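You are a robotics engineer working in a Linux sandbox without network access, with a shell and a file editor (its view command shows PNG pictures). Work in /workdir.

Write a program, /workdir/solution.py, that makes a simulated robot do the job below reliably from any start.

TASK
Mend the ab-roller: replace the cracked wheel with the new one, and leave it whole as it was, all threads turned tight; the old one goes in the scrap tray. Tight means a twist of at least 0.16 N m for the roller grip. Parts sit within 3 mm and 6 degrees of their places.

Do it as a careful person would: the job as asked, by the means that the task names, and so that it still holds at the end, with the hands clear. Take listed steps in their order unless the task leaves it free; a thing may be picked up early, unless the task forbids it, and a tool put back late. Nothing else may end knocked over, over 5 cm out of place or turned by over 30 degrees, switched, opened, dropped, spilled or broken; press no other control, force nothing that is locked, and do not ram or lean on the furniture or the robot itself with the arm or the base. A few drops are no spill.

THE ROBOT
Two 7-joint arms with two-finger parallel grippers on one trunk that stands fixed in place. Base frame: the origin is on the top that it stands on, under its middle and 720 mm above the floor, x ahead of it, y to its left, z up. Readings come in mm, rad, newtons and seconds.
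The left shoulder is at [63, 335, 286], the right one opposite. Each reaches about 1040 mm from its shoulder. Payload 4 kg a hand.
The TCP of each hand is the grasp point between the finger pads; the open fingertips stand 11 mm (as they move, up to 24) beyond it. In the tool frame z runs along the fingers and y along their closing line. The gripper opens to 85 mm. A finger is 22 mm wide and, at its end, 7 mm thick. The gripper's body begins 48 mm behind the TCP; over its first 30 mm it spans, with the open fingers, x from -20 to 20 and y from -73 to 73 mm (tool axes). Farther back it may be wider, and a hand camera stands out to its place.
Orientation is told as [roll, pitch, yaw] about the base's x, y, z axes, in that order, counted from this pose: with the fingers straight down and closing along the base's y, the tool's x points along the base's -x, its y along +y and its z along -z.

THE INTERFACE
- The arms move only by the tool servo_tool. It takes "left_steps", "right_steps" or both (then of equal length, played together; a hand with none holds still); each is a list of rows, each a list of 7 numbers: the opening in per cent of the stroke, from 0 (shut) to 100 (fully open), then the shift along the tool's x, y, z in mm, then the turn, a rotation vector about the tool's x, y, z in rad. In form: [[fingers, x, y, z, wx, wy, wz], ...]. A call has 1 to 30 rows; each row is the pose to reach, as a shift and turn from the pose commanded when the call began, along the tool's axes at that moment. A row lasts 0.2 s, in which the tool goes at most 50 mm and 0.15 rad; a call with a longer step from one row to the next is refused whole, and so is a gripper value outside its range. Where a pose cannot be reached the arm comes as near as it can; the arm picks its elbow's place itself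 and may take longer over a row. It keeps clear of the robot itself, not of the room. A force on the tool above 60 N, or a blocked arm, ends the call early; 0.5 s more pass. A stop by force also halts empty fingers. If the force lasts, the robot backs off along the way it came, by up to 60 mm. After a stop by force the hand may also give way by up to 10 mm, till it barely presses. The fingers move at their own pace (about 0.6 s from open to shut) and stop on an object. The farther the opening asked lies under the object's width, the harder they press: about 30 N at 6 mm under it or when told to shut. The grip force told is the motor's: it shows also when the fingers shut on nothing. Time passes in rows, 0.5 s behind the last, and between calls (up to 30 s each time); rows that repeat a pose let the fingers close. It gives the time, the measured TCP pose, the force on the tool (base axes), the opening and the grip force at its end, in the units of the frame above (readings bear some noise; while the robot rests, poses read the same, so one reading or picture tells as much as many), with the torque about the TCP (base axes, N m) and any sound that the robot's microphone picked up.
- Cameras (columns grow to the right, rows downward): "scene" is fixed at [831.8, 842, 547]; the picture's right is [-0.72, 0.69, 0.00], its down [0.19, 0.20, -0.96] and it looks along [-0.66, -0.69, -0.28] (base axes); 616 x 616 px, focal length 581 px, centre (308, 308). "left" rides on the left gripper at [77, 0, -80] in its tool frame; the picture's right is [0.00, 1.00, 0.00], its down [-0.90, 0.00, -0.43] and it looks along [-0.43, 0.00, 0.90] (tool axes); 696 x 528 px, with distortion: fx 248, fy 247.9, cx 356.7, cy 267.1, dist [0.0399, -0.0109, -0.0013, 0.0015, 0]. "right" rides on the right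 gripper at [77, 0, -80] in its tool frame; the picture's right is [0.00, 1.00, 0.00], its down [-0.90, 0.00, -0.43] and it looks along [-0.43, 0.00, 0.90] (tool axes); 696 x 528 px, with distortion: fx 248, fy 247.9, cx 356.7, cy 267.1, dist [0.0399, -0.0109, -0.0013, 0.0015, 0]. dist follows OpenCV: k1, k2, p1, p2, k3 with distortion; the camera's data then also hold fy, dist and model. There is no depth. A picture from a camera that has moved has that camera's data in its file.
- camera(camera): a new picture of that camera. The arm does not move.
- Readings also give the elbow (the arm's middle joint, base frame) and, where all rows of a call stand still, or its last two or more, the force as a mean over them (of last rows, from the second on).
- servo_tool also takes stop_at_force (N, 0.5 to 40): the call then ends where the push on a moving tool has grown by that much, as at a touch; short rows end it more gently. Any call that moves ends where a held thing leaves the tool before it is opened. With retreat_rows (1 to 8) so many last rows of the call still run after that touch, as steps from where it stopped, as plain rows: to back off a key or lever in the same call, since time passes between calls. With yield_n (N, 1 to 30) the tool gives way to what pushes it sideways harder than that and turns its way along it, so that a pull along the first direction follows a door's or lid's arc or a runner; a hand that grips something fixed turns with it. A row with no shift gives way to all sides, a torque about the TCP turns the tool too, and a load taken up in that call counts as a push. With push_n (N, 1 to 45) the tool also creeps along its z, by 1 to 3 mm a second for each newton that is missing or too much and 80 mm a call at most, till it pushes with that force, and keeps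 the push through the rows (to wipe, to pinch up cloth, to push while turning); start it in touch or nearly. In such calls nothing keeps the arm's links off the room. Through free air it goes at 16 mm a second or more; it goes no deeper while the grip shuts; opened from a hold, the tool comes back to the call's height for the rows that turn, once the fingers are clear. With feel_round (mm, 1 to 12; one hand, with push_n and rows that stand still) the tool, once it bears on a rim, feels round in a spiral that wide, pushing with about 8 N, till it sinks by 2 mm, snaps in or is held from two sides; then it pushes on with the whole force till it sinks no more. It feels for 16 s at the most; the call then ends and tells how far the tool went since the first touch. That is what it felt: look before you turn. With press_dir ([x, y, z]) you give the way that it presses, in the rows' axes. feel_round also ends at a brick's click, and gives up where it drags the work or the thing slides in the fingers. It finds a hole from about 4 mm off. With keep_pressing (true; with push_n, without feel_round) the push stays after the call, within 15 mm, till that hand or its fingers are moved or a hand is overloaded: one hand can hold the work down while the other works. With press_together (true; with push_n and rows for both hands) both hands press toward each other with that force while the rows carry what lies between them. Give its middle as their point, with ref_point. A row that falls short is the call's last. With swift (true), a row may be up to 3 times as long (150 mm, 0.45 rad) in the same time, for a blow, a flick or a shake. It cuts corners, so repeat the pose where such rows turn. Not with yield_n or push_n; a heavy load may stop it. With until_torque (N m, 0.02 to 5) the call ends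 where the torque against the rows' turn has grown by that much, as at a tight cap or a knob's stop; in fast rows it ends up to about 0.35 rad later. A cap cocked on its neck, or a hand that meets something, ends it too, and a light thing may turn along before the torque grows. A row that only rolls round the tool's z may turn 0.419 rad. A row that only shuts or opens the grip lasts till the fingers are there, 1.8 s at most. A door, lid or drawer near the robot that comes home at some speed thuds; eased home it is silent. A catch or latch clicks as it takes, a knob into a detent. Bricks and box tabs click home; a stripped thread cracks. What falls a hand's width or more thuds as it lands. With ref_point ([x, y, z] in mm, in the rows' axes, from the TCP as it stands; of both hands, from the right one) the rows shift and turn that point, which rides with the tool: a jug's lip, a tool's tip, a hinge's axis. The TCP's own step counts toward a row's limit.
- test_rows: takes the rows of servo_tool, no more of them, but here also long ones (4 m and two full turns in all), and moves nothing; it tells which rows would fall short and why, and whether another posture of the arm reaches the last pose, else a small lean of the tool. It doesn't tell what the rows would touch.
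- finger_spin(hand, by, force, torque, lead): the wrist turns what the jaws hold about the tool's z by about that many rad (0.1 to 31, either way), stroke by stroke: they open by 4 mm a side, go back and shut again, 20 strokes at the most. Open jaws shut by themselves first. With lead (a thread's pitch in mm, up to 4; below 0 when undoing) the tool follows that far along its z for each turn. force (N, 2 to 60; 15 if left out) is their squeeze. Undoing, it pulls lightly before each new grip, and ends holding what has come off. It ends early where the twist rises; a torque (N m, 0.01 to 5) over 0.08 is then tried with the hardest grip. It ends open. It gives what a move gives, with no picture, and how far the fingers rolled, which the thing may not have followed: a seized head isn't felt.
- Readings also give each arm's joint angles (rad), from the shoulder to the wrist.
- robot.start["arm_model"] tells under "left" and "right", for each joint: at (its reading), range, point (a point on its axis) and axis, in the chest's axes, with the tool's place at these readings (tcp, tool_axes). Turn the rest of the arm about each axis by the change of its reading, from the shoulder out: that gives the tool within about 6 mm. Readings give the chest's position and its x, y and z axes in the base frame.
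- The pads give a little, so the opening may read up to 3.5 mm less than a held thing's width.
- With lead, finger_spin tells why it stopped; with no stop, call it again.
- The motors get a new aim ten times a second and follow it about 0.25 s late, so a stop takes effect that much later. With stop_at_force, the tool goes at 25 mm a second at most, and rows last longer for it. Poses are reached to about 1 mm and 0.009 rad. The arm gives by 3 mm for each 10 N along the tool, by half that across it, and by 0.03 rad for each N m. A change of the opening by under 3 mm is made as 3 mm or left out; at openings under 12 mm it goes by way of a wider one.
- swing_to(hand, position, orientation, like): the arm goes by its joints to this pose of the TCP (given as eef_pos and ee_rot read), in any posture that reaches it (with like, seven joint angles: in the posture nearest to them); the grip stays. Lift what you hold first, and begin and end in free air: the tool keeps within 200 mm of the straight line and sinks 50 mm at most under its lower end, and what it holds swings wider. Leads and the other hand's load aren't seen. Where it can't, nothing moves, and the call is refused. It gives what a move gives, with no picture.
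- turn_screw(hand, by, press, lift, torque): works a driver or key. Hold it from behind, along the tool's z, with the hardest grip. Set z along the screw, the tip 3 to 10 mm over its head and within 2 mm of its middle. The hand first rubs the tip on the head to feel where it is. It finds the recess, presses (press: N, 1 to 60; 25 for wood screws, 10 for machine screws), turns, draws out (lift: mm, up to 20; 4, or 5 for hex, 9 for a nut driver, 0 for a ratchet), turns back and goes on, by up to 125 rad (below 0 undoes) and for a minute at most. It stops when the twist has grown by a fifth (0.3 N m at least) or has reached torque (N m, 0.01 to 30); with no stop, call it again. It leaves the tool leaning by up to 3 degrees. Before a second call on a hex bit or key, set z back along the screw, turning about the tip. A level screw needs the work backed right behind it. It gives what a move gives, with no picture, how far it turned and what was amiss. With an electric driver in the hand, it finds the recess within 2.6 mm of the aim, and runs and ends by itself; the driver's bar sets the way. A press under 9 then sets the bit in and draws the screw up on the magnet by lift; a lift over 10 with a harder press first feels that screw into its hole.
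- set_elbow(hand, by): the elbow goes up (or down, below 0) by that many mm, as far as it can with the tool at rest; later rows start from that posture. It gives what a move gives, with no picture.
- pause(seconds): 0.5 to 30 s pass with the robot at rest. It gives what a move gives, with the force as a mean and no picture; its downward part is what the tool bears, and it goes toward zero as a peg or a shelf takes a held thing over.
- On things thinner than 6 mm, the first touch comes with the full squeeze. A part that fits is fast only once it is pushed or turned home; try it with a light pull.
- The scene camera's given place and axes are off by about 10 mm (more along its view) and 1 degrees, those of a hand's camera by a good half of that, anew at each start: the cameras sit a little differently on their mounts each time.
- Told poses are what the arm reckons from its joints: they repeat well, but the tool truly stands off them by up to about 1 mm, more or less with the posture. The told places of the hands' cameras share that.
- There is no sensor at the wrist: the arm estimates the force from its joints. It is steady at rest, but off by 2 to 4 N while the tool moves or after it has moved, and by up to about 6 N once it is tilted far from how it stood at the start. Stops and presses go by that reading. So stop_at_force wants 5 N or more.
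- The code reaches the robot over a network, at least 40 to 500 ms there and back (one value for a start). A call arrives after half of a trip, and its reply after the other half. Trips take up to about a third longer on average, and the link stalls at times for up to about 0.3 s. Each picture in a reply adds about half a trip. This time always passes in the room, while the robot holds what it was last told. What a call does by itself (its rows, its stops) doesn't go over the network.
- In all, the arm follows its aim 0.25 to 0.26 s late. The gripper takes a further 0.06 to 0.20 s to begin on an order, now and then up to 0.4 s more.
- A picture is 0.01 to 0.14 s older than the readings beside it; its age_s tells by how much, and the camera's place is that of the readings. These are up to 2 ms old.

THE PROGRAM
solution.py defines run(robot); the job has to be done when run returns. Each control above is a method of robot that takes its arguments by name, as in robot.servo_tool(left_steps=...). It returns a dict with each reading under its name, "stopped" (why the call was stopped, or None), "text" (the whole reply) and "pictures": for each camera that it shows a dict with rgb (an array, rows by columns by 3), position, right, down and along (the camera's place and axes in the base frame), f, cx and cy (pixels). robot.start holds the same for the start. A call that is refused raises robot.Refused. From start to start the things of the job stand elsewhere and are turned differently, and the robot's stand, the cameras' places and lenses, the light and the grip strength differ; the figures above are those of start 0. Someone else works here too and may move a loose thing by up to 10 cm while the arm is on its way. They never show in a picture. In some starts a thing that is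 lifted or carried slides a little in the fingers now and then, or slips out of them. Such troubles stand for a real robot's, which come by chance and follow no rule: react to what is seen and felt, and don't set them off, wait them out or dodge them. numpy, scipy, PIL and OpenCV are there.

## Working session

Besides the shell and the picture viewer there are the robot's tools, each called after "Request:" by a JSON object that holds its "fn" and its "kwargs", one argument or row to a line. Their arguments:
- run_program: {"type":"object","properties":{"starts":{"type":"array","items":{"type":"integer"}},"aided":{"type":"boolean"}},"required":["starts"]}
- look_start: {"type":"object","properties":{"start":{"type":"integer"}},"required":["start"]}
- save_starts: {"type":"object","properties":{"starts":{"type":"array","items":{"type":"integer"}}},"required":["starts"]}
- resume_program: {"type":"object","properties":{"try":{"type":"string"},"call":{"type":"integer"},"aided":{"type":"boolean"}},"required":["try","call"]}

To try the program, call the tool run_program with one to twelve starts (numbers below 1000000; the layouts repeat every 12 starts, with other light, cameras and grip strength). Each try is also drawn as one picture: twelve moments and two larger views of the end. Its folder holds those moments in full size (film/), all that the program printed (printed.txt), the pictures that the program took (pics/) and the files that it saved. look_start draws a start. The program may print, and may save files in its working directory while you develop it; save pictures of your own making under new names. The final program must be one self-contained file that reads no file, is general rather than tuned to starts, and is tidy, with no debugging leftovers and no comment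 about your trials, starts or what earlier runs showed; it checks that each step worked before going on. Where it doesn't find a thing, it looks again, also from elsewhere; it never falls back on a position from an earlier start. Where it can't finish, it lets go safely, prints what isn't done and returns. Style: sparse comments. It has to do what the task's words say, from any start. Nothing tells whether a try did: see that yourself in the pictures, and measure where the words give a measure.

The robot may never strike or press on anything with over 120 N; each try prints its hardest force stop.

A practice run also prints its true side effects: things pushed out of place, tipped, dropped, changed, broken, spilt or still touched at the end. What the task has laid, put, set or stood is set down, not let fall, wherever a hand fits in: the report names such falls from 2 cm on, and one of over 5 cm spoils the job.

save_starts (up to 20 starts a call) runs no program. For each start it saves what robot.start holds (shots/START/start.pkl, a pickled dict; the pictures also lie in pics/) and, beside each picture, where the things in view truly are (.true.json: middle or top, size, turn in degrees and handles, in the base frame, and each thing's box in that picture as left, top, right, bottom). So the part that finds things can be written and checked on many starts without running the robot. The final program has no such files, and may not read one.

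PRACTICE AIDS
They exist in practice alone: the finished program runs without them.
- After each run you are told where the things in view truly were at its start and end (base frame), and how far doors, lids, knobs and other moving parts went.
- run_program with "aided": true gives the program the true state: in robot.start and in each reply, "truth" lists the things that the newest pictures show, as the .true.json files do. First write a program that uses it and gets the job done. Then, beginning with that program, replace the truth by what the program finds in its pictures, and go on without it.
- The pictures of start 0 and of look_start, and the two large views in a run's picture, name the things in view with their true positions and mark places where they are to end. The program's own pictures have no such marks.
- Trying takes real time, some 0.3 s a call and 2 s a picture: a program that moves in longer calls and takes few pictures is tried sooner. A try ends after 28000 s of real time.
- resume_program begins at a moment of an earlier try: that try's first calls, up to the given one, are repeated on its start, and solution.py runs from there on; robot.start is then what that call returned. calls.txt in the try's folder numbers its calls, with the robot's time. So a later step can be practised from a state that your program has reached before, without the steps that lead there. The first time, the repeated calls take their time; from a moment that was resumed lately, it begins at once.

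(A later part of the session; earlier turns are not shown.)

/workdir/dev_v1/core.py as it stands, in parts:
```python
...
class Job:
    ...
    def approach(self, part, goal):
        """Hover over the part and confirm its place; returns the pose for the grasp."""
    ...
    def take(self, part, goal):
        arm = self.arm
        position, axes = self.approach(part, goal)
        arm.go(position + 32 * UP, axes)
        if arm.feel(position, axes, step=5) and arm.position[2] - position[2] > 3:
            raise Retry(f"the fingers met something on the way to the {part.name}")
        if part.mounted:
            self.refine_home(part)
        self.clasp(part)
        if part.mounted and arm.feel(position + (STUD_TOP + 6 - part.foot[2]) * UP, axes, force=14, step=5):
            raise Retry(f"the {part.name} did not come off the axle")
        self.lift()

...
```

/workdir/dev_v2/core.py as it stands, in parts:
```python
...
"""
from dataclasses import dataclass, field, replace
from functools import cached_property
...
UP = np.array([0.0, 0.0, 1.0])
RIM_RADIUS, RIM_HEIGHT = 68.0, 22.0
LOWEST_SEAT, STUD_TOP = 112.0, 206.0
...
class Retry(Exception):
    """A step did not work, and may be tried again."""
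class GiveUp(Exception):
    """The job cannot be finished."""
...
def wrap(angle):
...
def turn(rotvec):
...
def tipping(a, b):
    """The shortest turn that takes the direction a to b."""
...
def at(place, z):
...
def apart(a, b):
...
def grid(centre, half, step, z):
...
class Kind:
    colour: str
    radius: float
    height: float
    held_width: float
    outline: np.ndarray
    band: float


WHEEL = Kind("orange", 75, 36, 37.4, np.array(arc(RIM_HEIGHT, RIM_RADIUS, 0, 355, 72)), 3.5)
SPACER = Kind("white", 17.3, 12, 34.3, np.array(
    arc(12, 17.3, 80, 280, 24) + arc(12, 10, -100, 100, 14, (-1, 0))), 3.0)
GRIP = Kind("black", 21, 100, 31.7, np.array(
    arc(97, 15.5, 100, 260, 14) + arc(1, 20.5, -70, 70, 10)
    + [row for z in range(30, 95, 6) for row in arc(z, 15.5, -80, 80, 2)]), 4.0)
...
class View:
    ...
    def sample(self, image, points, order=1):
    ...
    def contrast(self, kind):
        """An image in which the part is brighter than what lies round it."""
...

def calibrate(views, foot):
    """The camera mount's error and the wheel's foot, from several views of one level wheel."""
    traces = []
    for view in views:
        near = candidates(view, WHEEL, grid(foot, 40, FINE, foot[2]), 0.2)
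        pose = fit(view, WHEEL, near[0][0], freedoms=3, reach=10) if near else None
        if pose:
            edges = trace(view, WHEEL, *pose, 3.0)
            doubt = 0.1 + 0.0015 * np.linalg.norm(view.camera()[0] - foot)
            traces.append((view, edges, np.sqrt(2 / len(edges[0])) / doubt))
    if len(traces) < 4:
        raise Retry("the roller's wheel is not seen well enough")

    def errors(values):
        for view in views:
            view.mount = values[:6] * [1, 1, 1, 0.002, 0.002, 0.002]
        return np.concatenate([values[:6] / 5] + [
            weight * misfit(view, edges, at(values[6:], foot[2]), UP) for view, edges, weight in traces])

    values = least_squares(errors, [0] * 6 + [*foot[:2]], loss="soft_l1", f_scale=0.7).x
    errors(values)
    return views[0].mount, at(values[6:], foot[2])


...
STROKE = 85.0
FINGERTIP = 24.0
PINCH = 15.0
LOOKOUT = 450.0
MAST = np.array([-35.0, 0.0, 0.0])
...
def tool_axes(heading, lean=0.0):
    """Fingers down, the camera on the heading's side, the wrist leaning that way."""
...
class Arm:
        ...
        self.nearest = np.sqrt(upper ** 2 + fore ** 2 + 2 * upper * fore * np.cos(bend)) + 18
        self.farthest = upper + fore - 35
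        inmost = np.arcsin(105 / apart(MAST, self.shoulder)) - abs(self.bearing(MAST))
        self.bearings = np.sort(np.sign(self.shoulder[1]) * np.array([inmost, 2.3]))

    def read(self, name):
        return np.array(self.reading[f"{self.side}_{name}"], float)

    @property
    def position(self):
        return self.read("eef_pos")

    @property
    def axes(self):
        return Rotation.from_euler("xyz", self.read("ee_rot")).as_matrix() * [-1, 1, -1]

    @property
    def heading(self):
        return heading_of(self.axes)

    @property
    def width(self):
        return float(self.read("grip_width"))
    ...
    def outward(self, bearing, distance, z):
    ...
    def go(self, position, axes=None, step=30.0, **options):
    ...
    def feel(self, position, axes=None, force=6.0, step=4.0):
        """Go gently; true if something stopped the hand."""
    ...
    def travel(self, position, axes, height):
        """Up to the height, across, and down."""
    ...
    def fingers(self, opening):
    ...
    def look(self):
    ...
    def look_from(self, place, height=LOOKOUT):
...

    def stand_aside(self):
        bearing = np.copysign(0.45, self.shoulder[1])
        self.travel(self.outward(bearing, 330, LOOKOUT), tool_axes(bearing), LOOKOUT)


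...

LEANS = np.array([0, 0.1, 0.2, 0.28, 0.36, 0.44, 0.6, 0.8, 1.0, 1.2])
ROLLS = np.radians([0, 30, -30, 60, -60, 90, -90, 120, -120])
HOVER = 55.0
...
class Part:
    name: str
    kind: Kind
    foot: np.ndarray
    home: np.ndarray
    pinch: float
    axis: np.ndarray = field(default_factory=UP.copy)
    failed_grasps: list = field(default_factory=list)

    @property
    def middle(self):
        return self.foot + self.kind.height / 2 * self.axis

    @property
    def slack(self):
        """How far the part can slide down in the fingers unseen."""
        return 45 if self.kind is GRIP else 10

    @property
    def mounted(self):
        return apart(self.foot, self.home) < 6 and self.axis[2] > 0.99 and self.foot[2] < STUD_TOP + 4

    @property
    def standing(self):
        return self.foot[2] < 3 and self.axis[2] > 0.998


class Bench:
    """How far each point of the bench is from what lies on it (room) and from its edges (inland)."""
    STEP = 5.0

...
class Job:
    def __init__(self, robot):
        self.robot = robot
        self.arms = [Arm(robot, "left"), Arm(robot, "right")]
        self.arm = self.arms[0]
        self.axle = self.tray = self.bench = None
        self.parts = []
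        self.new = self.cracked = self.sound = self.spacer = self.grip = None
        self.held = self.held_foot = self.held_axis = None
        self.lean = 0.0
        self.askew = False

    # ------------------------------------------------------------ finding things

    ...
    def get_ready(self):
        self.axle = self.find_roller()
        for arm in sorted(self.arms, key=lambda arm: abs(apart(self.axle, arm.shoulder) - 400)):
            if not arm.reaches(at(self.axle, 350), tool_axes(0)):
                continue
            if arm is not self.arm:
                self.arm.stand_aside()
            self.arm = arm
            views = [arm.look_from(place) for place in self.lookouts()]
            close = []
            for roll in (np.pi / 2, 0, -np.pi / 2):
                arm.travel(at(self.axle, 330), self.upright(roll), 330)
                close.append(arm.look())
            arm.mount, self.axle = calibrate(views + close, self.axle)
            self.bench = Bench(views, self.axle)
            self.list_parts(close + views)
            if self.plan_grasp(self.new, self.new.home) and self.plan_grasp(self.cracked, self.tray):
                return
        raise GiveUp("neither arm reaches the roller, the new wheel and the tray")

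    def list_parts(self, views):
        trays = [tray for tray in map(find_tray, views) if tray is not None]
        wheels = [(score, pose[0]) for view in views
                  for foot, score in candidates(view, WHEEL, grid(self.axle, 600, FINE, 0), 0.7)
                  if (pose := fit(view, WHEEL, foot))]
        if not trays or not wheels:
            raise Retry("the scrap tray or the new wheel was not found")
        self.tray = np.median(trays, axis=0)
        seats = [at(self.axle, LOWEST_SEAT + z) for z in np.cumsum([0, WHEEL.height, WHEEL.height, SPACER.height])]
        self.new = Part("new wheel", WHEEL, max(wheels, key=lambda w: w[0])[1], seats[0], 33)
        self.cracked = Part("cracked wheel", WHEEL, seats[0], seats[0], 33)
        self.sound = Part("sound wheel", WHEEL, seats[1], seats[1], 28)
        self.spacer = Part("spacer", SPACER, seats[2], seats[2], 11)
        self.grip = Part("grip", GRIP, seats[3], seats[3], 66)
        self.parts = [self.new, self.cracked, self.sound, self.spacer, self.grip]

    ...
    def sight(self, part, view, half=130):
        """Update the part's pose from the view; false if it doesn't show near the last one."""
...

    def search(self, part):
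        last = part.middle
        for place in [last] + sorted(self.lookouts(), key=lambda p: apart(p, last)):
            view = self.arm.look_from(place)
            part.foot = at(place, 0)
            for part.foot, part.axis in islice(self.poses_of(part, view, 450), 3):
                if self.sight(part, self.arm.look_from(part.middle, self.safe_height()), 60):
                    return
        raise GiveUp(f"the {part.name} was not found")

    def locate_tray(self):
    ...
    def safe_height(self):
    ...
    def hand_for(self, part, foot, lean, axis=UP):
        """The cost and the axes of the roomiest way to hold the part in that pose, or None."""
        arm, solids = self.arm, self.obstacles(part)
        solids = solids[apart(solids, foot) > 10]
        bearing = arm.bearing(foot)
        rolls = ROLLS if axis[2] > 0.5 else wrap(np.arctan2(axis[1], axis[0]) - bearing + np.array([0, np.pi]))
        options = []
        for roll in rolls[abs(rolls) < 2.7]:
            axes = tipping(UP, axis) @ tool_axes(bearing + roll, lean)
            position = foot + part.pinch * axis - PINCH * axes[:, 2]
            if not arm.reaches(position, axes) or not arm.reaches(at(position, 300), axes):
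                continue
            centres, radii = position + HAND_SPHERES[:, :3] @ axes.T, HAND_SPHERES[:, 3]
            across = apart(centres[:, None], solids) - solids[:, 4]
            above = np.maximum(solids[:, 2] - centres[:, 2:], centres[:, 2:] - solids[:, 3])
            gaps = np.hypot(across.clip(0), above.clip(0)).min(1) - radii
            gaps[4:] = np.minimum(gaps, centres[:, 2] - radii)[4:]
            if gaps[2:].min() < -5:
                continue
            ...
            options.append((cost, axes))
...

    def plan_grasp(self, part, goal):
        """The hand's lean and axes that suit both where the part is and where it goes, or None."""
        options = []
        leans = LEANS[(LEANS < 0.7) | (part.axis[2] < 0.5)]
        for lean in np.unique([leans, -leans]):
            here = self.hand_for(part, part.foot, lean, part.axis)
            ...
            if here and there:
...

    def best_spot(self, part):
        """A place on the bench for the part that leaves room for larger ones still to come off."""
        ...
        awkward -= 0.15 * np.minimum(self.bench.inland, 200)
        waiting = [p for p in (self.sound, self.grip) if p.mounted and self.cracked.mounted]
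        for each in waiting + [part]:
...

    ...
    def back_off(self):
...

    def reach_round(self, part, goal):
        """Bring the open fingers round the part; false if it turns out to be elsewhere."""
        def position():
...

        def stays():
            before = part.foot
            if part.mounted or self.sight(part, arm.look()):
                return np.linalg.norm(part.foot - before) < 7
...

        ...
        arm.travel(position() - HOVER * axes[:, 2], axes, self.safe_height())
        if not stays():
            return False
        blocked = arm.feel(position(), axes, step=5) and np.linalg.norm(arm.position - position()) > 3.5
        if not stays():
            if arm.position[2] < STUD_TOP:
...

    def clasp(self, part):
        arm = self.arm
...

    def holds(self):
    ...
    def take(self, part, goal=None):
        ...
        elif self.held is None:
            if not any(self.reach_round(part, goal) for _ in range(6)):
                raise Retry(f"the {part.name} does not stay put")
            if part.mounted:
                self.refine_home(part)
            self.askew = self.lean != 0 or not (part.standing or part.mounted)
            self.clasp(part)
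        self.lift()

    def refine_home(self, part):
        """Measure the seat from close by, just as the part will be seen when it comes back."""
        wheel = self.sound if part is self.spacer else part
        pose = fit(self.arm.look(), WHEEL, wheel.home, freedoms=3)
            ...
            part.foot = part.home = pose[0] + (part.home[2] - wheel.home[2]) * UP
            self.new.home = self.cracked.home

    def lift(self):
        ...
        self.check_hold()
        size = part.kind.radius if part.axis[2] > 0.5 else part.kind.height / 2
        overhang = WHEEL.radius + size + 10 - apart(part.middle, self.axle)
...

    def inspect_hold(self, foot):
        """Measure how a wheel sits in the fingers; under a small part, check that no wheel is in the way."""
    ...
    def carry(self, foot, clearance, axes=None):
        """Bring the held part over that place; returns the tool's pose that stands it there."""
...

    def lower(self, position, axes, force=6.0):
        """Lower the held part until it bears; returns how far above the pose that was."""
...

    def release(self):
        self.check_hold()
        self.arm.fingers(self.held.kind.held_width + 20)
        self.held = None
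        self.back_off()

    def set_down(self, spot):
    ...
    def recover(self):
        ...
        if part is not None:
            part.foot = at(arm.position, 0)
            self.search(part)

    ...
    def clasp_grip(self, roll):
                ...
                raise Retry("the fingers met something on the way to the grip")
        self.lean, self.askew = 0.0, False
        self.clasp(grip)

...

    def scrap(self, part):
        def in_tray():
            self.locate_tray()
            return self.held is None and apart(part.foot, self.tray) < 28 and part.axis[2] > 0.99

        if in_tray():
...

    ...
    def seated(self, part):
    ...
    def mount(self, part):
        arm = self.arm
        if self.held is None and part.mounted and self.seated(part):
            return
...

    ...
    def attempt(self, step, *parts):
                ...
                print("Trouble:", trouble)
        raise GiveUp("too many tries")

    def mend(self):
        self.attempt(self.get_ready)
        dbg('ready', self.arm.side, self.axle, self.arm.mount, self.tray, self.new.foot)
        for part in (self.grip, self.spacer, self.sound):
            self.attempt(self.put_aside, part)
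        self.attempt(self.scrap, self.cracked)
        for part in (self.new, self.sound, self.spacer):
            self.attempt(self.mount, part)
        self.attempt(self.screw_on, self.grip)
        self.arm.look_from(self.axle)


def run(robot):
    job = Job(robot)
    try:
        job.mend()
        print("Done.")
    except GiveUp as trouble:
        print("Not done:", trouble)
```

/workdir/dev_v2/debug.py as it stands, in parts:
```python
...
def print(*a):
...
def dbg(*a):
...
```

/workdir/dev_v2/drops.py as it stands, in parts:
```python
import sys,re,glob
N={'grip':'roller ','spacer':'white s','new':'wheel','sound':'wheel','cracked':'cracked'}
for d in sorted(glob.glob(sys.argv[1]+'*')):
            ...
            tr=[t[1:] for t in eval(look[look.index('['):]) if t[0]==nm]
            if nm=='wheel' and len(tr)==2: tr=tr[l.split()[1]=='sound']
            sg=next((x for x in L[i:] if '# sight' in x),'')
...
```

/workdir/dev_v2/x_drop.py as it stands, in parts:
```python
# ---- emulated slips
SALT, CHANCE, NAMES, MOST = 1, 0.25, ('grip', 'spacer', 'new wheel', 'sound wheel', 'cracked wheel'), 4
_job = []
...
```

```bash
cd /workdir/dev; python3 - <<'E'
import re
def sub(s,a,b,n=1):
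    assert s.count(a)>=1, a
    assert n!=1 or s.count(a)==1, ('many',a)
    return s.replace(a,b)
p=open('p1_vision.py').read()
p=sub(p,'''def calibrate(views, foot):''','''def shows_crack(view, foot):
    """Whether thin dark lines run through the web of the wheel that lies there."""
    cells = grid(foot, 60, 0.5, foot[2] + WEB_HEIGHT)
    red = view.sample(view.contrast(WHEEL), cells)
    web = ndimage.binary_closing(view.sample(view.orange, cells) > 0.5, np.ones((9, 9)))
    web &= (abs(apart(cells, foot) - 42) < 13) & (view.sample(view.clear, cells) > 0.99)
    return (web & (red < 0.55 * ndimage.grey_closing(red, size=9))).sum() > 0.004 * web.sum()


def calibrate(views, foot):''')
p=sub(p,"RIM_RADIUS, RIM_HEIGHT = 68.0, 22.0","RIM_RADIUS, RIM_HEIGHT, WEB_HEIGHT = 68.0, 22.0, 15.0")
open('p1_vision.py','w').write(p)

p=open('p3_job.py').read()
p=sub(p,"0.44, 0.6, 0.8, 1.0, 1.2])","0.44, 0.6])")
p=sub(p,'''    pinch: float
    axis: np.ndarray = field(default_factory=UP.copy)
''','''    axis: np.ndarray = field(default_factory=UP.copy)
    fallen: bool = False
''')
p=sub(p,'''    @property
    def slack(self):''','''    @property
    def pinch(self):
        """The height at which the fingers take it; on the lowest seat the palm must clear the stud."""
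        return max(self.kind.held_height, STUD_TOP + 2 - PALM - PINCH - self.home[2])

    @property
    def slack(self):''')
p=sub(p,'''        return self.foot[2] < 3 and self.axis[2] > 0.998
''','''        return self.foot[2] < 3 and self.axis[2] > 0.998

    @property
    def lying(self):
        return self.axis[2] < 0.6
''')
p=sub(p,'''        self.new = self.cracked = self.sound = self.spacer = self.grip = None''','''        self.new = self.lower_wheel = self.upper_wheel = self.spacer = self.grip = None''')
p=sub(p,'''        self.askew = False

    # ---''','''        self.askew = self.upset = False
        self.undone = ["taking the roller apart", "scrapping the cracked wheel",
                       "mounting the wheels and the spacer", "screwing the grip on tight"]

    # ---''')
p=sub(p,"self.plan_grasp(self.cracked, self.tray)","self.plan_grasp(self.lower_wheel, self.tray)")
p=sub(p,'''[1], seats[0], 33)
        self.cracked = Part("cracked wheel", WHEEL, seats[0], seats[0], 33)
        self.sound = Part("sound wheel", WHEEL, seats[1], seats[1], 28)
        self.spacer = Part("spacer", SPACER, seats[2], seats[2], 11)
        self.grip = Part("grip", GRIP, seats[3], seats[3], 66)
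        self.parts = [self.new, self.cracked, self.sound, self.spacer, self.grip]''','''[1], seats[0])
        self.lower_wheel = Part("lower wheel", WHEEL, seats[0], seats[0])
        self.upper_wheel = Part("upper wheel", WHEEL, seats[1], seats[1])
        self.spacer = Part("spacer", SPACER, seats[2], seats[2])
        self.grip = Part("grip", GRIP, seats[3], seats[3])
        self.parts = [self.new, self.lower_wheel, self.upper_wheel, self.spacer, self.grip]''')
p=sub(p,'''                if self.sight(part, self.arm.look_from(part.middle, self.safe_height()), 60):
                    return
        raise GiveUp(f"the {part.name} was not found")
''','''                if self.watch(part):
                    return
        raise GiveUp(f"the {part.name} was not found")
''')
p=sub(p,'''    def search(self, part):''','''    def watch(self, part):
        """Look at the part from above until it has stopped rolling; false if it isn't there."""
        before = None
        for _ in range(12):
            if not self.sight(part, self.arm.look_from(part.middle, self.safe_height())):
                return False
            if before is not None and np.linalg.norm(part.middle - before) < 4:
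                break
            before = part.middle
            self.robot.pause(seconds=1.5)
        return True

    def search(self, part):''')
p=sub(p,'''        rolls = ROLLS if axis[2] > 0.5 else wrap(np.arctan2(axis[1], axis[0]) - bearing + np.array([0, np.pi]))
        options = []
        for roll in rolls[abs(rolls) < 2.7]:
            axes = tipping(UP, axis) @ tool_axes(bearing + roll, lean)
''','''        rolls, tilt = ROLLS, tipping(UP, axis)
        if axis[2] < 0.6:
            rolls, tilt = wrap(np.arctan2(axis[1], axis[0]) - bearing + np.array([0, np.pi])), np.eye(3)
        options = []
        for roll in rolls[abs(rolls) < 2.4]:
            axes = tilt @ tool_axes(bearing + roll, lean)
''')
p=sub(p,'''        leans = LEANS[(LEANS < 0.7) | (part.axis[2] < 0.5)]
        for lean in np.unique([leans, -leans]):''','''        for lean in np.unique([LEANS, -LEANS]):''')
p=sub(p,"(self.sound, self.grip) if p.mounted and self.cracked.mounted]","(self.upper_wheel, self.grip) if p.mounted and not self.new.mounted]")
p=sub(p,'''    def reach_round(self, part, goal):
        """Bring the open fingers round the part; false if it turns out to be elsewhere."""''','''    def reach_round(self, part, goal, wary):
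        """Bring the open fingers round the part; false if it turns out to be elsewhere."""''')
p=sub(p,'''        def stays():
            before = part.foot
            if part.mounted or self.sight(part, arm.look()):''','''        def stays(must_show):
            before = part.foot
            if part.mounted or self.sight(part, arm.look()) or not must_show:''')
p=sub(p,'''        if not stays():
            return False
        blocked''','''        if not stays(wary):
            return False
        blocked''')
p=sub(p,'''        if not stays():
            if arm.position[2] < STUD_TOP:
                self.back_off()
            return False''','''        if not stays(False):
            self.back_off()
            return False''')
p=sub(p,'''    def clasp(self, part):''','''    def approach(self, part, goal=None):
        if not any(self.reach_round(part, goal, wary=tries == 0) for tries in range(6)):
            raise Retry(f"the {part.name} does not stay put")

    def hub_is_up(self, wheel):
        """Feel above the tyre for the hub's long end; leaves the fingers round whichever end is up."""
        arm = self.arm
        base = arm.position - wheel.pinch * wheel.axis
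        arm.go(base + (WHEEL.height + 2) * wheel.axis)
        arm.fingers(WHEEL.held_width - 15)
        found = arm.width > WHEEL.held_width - 7
        arm.fingers(WHEEL.held_width + 20)
        arm.feel(base + (wheel.pinch if found else RIM_HEIGHT + 2) * wheel.axis)
        return found

    def clasp(self, part):''')
p=sub(p,'''            if not any(self.reach_round(part, goal) for _ in range(6)):
                raise Retry(f"the {part.name} does not stay put")
            if part.mounted:
                self.refine_home(part)
            self.askew = self.lean != 0 or not (part.standing or part.mounted)
            self.clasp(part)
        self.lift()
''','''            self.approach(part, goal)
            if part.mounted and not part.fallen:
                self.refine_home(part)
            self.askew = self.lean != 0 or not (part.standing or part.mounted)
            self.upset = part.lying or (part.kind is WHEEL and part.fallen and not self.hub_is_up(part))
            self.clasp(part)
        self.lift()
        if self.upset:
            self.turn_upright()
''')
p=sub(p,"wheel = self.sound if part is self.spacer else part","wheel = part if part.kind is WHEEL else self.upper_wheel")
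p=sub(p,"            self.new.home = self.cracked.home\n","")
p=sub(p,"size = part.kind.radius if part.axis[2] > 0.5 else part.kind.height / 2","size = part.kind.height / 2 if part.lying else part.kind.radius")
p=sub(p,'''    def lower(self, position''','''    def turn_upright(self):
        """Have the other hand turn the held part upright in free air, and take it back from above."""
        def present():
            axes = tipping(facing @ self.held_axis, axis) @ facing
            arm.travel(pivot - height * axis - axes @ self.held_foot, axes, self.safe_height())

        def helper_holds():
            return abs(helper.width - width) < 4

        arm, part = self.arm, self.held
        helper = next(other for other in self.arms if other is not arm)
        side = np.sign(helper.shoulder[1])
        pivot, facing = arm.outward(0.25 * side, 260, 400), tool_axes(-0.33 * side)
        level = turn(-side * np.pi / 2 * facing[:, 0]) @ facing
        if part.kind is WHEEL:
            axis, roll, height, rim, width = UP, -side * np.pi, RIM_HEIGHT / 2, 55, RIM_HEIGHT
        else:
            way = np.sign(self.held_axis[0])
            axis, roll, height, rim, width = way * facing[:, 0], way * side * np.pi / 2, 28, -4, GRIP.held_width
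        hold = pivot - (rim + PINCH) * level[:, 2]
        ready = hold - 70 * level[:, 2]
        present()
        self.inspect_hold(pivot)
        present()
        helper.opening = width + 35
        try:
            if not helper.go(ready, level):
                helper.feel(hold, level, force=10)
            helper.fingers(0)
            if not helper_holds():
                raise Retry(f"the {helper.side} hand did not get the {part.name}")
            arm.fingers(part.kind.held_width + 25)
            arm.go(pivot + 130 * UP, facing)
            helper.roll(roll, step=0.2)
            part.foot, part.axis = pivot - height * UP, UP
            dbg('handed', part.foot, arm.look() and 0)
            arm.feel(part.foot + (part.pinch + PINCH) * UP, facing, step=5)
            self.clasp(part)
            self.lean, self.upset = 0.0, False
        finally:
            if helper_holds() and not self.holds():
                raise GiveUp(f"the {part.name} could not be taken back from the {helper.side} hand")
            helper.fingers(width + 35)
            helper.go(ready)
            helper.go(ready, level)
            helper.go(*helper.resting_pose())

    def lower(self, position''')
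p=sub(p,'''        self.arm.fingers(self.held.kind.held_width + 20)
        self.held = None
        self.back_off()''','''        self.arm.fingers(self.held.kind.held_width + 20)
        self.held.fallen = self.upset
        self.held = None
        self.back_off()''')
p=sub(p,'''            part.foot = at(arm.position, 0)
            self.search(part)''','''            part.foot, part.axis, part.fallen = at(arm.position, 0), UP, True
            self.search(part)''')
p=sub(p,"self.lean, self.askew = 0.0, False\n        self.clasp(grip)","self.lean, self.askew, self.upset = 0.0, False, False\n        self.clasp(grip)")
p=sub(p,'''    def scrap(self, part):
        def in_tray():
            self.locate_tray()
            return self.held is None and apart(part.foot, self.tray) < 28 and part.axis[2] > 0.99
''','''    def is_cracked(self, wheel):
        self.approach(wheel)
        view = self.arm.look()
        self.back_off()
        return shows_crack(view, wheel.foot)

    def scrap(self, part):
        def in_tray():
            self.locate_tray()
            if self.held or part.fallen or part.mounted:
                return False
            self.sight(part, self.arm.look())
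            return apart(part.foot, self.tray) < 30 and part.axis[2] > 0.99
''')
p=sub(p,"        if self.held is None and part.mounted and self.seated(part):","        if self.held is None and not part.fallen and part.mounted and self.seated(part):")
i=p.index("    def mend(self):")
p=p[:i]+'''    def mend(self):
        self.attempt(self.get_ready)
        dbg('ready', self.arm.side, self.axle, self.arm.mount, self.tray, self.new.foot)
        for part in (self.grip, self.spacer):
            self.attempt(self.put_aside, part)
        old, stack = self.upper_wheel, [self.new, self.spacer]
        if not self.attempt(self.is_cracked, old):
            self.attempt(self.put_aside, old)
            old, stack = self.lower_wheel, [self.new, self.upper_wheel, self.spacer]
        self.undone.pop(0)
        self.attempt(self.scrap, old)
        self.undone.pop(0)
        self.new.home = old.home
        for part in stack:
            self.attempt(self.mount, part)
        self.undone.pop(0)
        self.attempt(self.screw_on, self.grip)
        self.undone = ["making sure that the cracked wheel still lies in the tray"]
        self.attempt(self.scrap, old)

    def let_go(self):
        """Put down what a hand still holds, on a free spot if it gets to one, and lift the hands clear."""
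        for arm in sorted(self.arms, key=lambda arm: arm is not self.arm):
            holding = arm.width > max(arm.opening + 2, 15)
            if holding and arm is self.arm and self.held and not self.held.mounted:
                with suppress(Retry, GiveUp):
                    self.carry(self.best_spot(self.held), HOVER)
            with suppress(Retry, self.robot.Refused):
                if holding:
                    arm.feel(at(arm.position, FINGERTIP))
                arm.fingers(np.clip(arm.width + 20, 55, STROKE))
                arm.stand_aside()


def run(robot):
    job = Job(robot)
    try:
        job.mend()
        print("Done: the roller has its new wheel, its grip is tight, and the old wheel lies in the tray.")
    except GiveUp as trouble:
        job.let_go()
        print(f"Stopped, as {trouble}. Not done: {'; '.join(job.undone)}.")
'''
p=sub(p,'''        raise GiveUp("too many tries")''','''        raise GiveUp("a step kept failing")''')
open('p3_job.py','w').write(p)

p=open('p2_arm.py').read()
p=sub(p,"FINGERTIP = 24.0\nPINCH = 15.0\n","FINGERTIP, PINCH, PALM = 24.0, 15.0, 48.0\n")
p=sub(p,'''    def stand_aside(self):
        bearing = np.copysign(0.45, self.shoulder[1])
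        self.travel(self.outward(bearing, 330, LOOKOUT), tool_axes(bearing), LOOKOUT)''','''    def resting_pose(self):
        bearing = np.copysign(0.45, self.shoulder[1])
        return self.outward(bearing, 330, LOOKOUT), tool_axes(bearing)

    def stand_aside(self):
        self.travel(*self.resting_pose(), LOOKOUT)''')
open('p2_arm.py','w').write(p)

p=open('p1_vision.py').read()
p=sub(p,"from dataclasses import","from contextlib import suppress\nfrom dataclasses import")
p=sub(p,"    held_width: float\n","    held_width: float\n    held_height: float\n")
p=sub(p,"75, 36, 37.4, np","75, 36, 37.4, 28, np")
p=sub(p,"17.3, 12, 34.3, np","17.3, 12, 34.3, 11, np")
p=sub(p,"21, 100, 31.7, np","21, 100, 31.7, 66, np")
open('p1_vision.py','w').write(p)
E
cat > build.sh <<'E'
#!/bin/sh
cd /workdir
cat dev/p1_vision.py dev/p2_arm.py dev/p3_job.py > dev/core.py
if [ "$1" = final ]; then grep -v '^ *dbg(' dev/core.py > solution.py; else cat dev/core.py dev/debug.py "$@" > solution.py; fi
python3 -m py_compile solution.py && (cd dev; python3 -c "import core")
E
cat > x_grip.py <<'E'

SALT, CHANCE, NAMES, MOST = 1, 0.5, ('grip',), 1
def _mend(self):
    self.attempt(self.get_ready)
    self.attempt(self.put_aside, self.grip)
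Job.mend = _mend
E
sed -i "s/'sound wheel', 'cracked wheel'/'upper wheel', 'lower wheel'/" x_drop.py
sed -i "s/'sound':'wheel','cracked':'cracked'/'upper':'wheel','lower':'cracked'/; s/=='sound'/=='upper'/" drops.py
cd ..; dev/build.sh final; wc -l solution.py; grep -n "cracked\b\|sound" solution.py
```

```text
1283 solution.py
1:"""Mend the ab-roller: strip the axle, scrap the cracked wheel, rebuild it with the new one.
640:        self.undone = ["taking the roller apart", "scrapping the cracked wheel",
1169:    def is_cracked(self, wheel):
1248:        if not self.attempt(self.is_cracked, old):
1259:        self.undone = ["making sure that the cracked wheel still lies in the tray"]
```

Request:
{"fn": "run_program", "kwargs": {
  "starts": [36,37,47]
}}

```text
start 36: the program ran to its end; ended at 597 s after 297 calls; force stops 0; side effects: none; picture: runs/020_start36/film.png
truly, at the start (base frame, mm): wheel middle [231.0, -156.0, 18.0], turned 144.0 degrees; wheel middle [150.0, -20.0, 166.0], turned 90.0 degrees; white spacer middle [150.0, -20.0, 190.0], turned 90.0 degrees; roller grip middle [150.0, -20.0, 246.0], turned 90.0 degrees; cracked wheel middle [150.0, -20.0, 130.0], turned 90.0 degrees; scrap top [241.0, 230.0, 4.0], turned 90.0 degrees
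truly, at the end (base frame, mm): wheel middle [151.0, -19.0, 130.0], turned 140.0 degrees; wheel middle [150.0, -21.0, 166.0], turned 93.0 degrees; white spacer middle [150.0, -20.0, 190.0], turned 75.0 degrees; roller grip middle [150.0, -20.0, 246.0], turned -108.0 degrees; cracked wheel middle [245.0, 229.0, 22.0], turned 137.0 degrees; scrap top [241.0, 230.0, 4.0], turned 90.0 degrees; scrap tray middle [241.0, 230.0, 18.0], turned 90.0 degrees; red wound rope middle [248.0, -505.0, 16.0], turned 93.0 degrees
truly, parts that move: yellow prize box left front ear turns from 90 (shut) to 0 (open) degrees: -0 at the start, -0 to -0 on the way, -0 at the end; yellow prize box left inner wall turns from 90 (shut) to 0 (open) degrees: 0 at the start, 0 to 0 on the way, 0 at the end; yellow prize box left outer wall turns from 90 (shut) to 0 (open) degrees: -0 at the start, -0 to -0 on the way, -0 at the end; yellow prize box left back ear turns from 90 (shut) to 0 (open) degrees: 0 at the start, 0 to 0 on the way, 0 at the end
Done: the roller has its new wheel, its grip is tight, and the old wheel lies in the tray.

start 37: the program ran to its end; ended at 589 s after 288 calls; force stops 0; side effects: none; picture: runs/020_start37/film.png
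truly, at the start (base frame, mm): wheel middle [147.0, -744.0, 18.0], turned -137.0 degrees; wheel middle [151.0, -520.0, 166.0], turned 90.0 degrees; white spacer middle [150.0, -520.0, 190.0], turned 90.0 degrees; roller grip middle [151.0, -520.0, 246.0], turned 90.0 degrees; cracked wheel middle [151.0, -520.0, 130.0], turned 90.0 degrees; scrap top [241.0, -270.0, 4.0], turned 90.0 degrees
truly, at the end (base frame, mm): wheel middle [150.0, -519.0, 130.0], turned -124.0 degrees; wheel middle [151.0, -521.0, 166.0], turned 89.0 degrees; white spacer middle [150.0, -520.0, 190.0], turned 75.0 degrees; roller grip middle [151.0, -520.0, 246.0], turned -111.0 degrees; cracked wheel middle [243.0, -270.0, 22.0], turned 173.0 degrees; scrap top [240.0, -270.0, 4.0], turned 90.0 degrees; scrap tray middle [240.0, -270.0, 18.0], turned 90.0 degrees
truly, parts that move: yellow prize box left inner wall turns from 90 (shut) to 0 (open) degrees: 0 at the start, 0 to 0 on the way, 0 at the end
Done: the roller has its new wheel, its grip is tight, and the old wheel lies in the tray.

start 47: the program ran to its end; ended at 545 s after 308 calls; force stops 0; side effects: none; picture: runs/020_start47/film.png
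truly, at the start (base frame, mm): wheel middle [195.0, -798.0, 18.0], turned -152.0 degrees; wheel middle [201.0, -570.0, 166.0], turned 90.0 degrees; white spacer middle [200.0, -570.0, 190.0], turned 90.0 degrees; roller grip middle [201.0, -570.0, 246.0], turned 90.0 degrees; cracked wheel middle [201.0, -570.0, 130.0], turned 90.0 degrees; scrap top [291.0, -320.0, 4.0], turned 90.0 degrees
truly, at the end (base frame, mm): wheel middle [200.0, -570.0, 130.0], turned -138.0 degrees; wheel middle [201.0, -570.0, 166.0], turned 84.0 degrees; white spacer middle [201.0, -569.0, 190.0], turned 65.0 degrees; roller grip middle [201.0, -570.0, 246.0], turned -107.0 degrees; cracked wheel middle [291.0, -318.0, 22.0], turned 148.0 degrees; scrap top [291.0, -320.0, 4.0], turned 90.0 degrees; scrap tray middle [291.0, -320.0, 18.0], turned 90.0 degrees
truly, parts that move: yellow prize box left inner wall turns from 90 (shut) to 0 (open) degrees: 0 at the start, 0 to 0 on the way, 0 at the end
Trouble: the right hand did not arrive (stopped in row 15 (right hand): the held thing left the tool)
Trouble: the upper wheel slipped from the fingers
Done: the roller has its new wheel, its grip is tight, and the old wheel lies in the tray.
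```

```bash
cd /workdir; cp solution.py dev/good_020.py; dev/build.sh dev/x_drop.py dev/x_grip.py
```

```text
(no output)
```

Request:
{"fn": "run_program", "kwargs": {
  "starts": [0,1,2,4],
  "aided": true
}}

```text
start 0: the program ran to its end; ended at 233 s after 120 calls; force stops 0; side effects: none; picture: runs/021_start0/film.png
truly, at the start (base frame, mm): wheel middle [231.0, -156.0, 18.0], turned 144.0 degrees; wheel middle [151.0, -20.0, 166.0], turned 90.0 degrees; white spacer middle [150.0, -20.0, 190.0], turned 90.0 degrees; roller grip middle [151.0, -20.0, 246.0], turned 90.0 degrees; cracked wheel middle [151.0, -20.0, 130.0], turned 90.0 degrees; scrap top [241.0, 230.0, 4.0], turned 90.0 degrees
truly, at the end (base frame, mm): wheel middle [231.0, -156.0, 18.0], turned 144.0 degrees; wheel middle [151.0, -20.0, 166.0], turned 90.0 degrees; white spacer middle [150.0, -20.0, 190.0], turned 90.0 degrees; roller grip middle [325.0, 46.0, 50.0], turned 164.0 degrees; cracked wheel middle [151.0, -20.0, 130.0], turned 90.0 degrees; scrap top [241.0, 230.0, 4.0], turned 90.0 degrees; scrap tray middle [241.0, 230.0, 18.0], turned 90.0 degrees; red wound rope middle [249.0, -505.0, 16.0], turned 93.0 degrees
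Trouble: the left hand did not arrive (the held thing left the tool)
Done: the roller has its new wheel, its grip is tight, and the old wheel lies in the tray.

start 1: the program ran to its end; ended at 448 s after 279 calls; force stops 0; side effects: ar grip on the floor; picture: runs/021_start1/film.png
truly, at the start (base frame, mm): wheel middle [147.0, -744.0, 18.0], turned -137.0 degrees; wheel middle [151.0, -520.0, 166.0], turned 90.0 degrees; white spacer middle [150.0, -520.0, 190.0], turned 90.0 degrees; roller grip middle [151.0, -520.0, 246.0], turned 90.0 degrees; cracked wheel middle [151.0, -520.0, 130.0], turned 90.0 degrees; scrap top [241.0, -270.0, 4.0], turned 90.0 degrees
truly, at the end (base frame, mm): wheel middle [147.0, -744.0, 18.0], turned -137.0 degrees; wheel middle [151.0, -520.0, 166.0], turned 90.0 degrees; white spacer middle [150.0, -520.0, 190.0], turned 90.0 degrees; roller grip middle [189.0, -474.0, -670.0], turned -56.0 degrees; cracked wheel middle [151.0, -520.0, 130.0], turned 90.0 degrees; scrap top [239.0, -268.0, 4.0], turned 90.0 degrees; yellow prize box right front ear middle [330.0, 505.0, 2.0], turned to -0.0 degrees (shut 90.0, open 0.0)
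truly, parts that move: yellow prize box right front ear turns from 90 (shut) to 0 (open) degrees: -0 at the start, -0 to -0 on the way, -0 at the end
Trouble: the right hand did not arrive (the held thing left the tool)
Trouble: the fingers did not get the grip
Trouble: the fingers did not get the grip
Stopped, as the hand cannot get at the grip. Not done: taking the roller apart; scrapping the cracked wheel; mounting the wheels and the spacer; screwing the grip on tight.

start 2: the program ran to its end; ended at 170 s after 94 calls; force stops 0; side effects: none; picture: runs/021_start2/film.png
truly, at the start (base frame, mm): wheel middle [77.0, -733.0, 18.0], turned -8.0 degrees; wheel middle [150.0, -520.0, 166.0], turned 90.0 degrees; white spacer middle [150.0, -520.0, 190.0], turned 90.0 degrees; roller grip middle [150.0, -520.0, 246.0], turned 90.0 degrees; cracked wheel middle [150.0, -520.0, 130.0], turned 90.0 degrees; scrap top [240.0, -270.0, 4.0], turned 90.0 degrees
truly, at the end (base frame, mm): wheel middle [77.0, -733.0, 18.0], turned -8.0 degrees; wheel middle [150.0, -520.0, 166.0], turned 90.0 degrees; white spacer middle [150.0, -520.0, 190.0], turned 90.0 degrees; roller grip middle [255.0, -699.0, 50.0], turned 164.0 degrees; cracked wheel middle [150.0, -520.0, 130.0], turned 90.0 degrees; scrap top [240.0, -270.0, 4.0], turned 90.0 degrees; red wound rope middle [248.0, -1005.0, 16.0], turned 93.0 degrees; scrap tray middle [240.0, -270.0, 18.0], turned 90.0 degrees
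Done: the roller has its new wheel, its grip is tight, and the old wheel lies in the tray.

start 4: the program ran to its end; ended at 193 s after 106 calls; force stops 0; side effects: none; picture: runs/021_start4/film.png
truly, at the start (base frame, mm): wheel middle [310.0, -249.0, 18.0], turned 149.0 degrees; wheel middle [150.0, -20.0, 166.0], turned 90.0 degrees; white spacer middle [150.0, -20.0, 190.0], turned 90.0 degrees; roller grip middle [150.0, -20.0, 246.0], turned 90.0 degrees; cracked wheel middle [150.0, -20.0, 130.0], turned 90.0 degrees; scrap top [241.0, 230.0, 4.0], turned 90.0 degrees
truly, at the end (base frame, mm): wheel middle [310.0, -249.0, 18.0], turned 149.0 degrees; wheel middle [150.0, -20.0, 166.0], turned 90.0 degrees; white spacer middle [150.0, -20.0, 190.0], turned 90.0 degrees; roller grip middle [202.0, -89.0, 19.0], turned -4.0 degrees; cracked wheel middle [150.0, -20.0, 130.0], turned 90.0 degrees; scrap top [241.0, 230.0, 4.0], turned 90.0 degrees; red wound rope middle [248.0, -505.0, 16.0], turned 93.0 degrees
Trouble: the left hand did not arrive (the held thing left the tool)
Stopped, as the hand cannot get at the grip. Not done: taking the roller apart; scrapping the cracked wheel; mounting the wheels and the spacer; screwing the grip on tight.
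```

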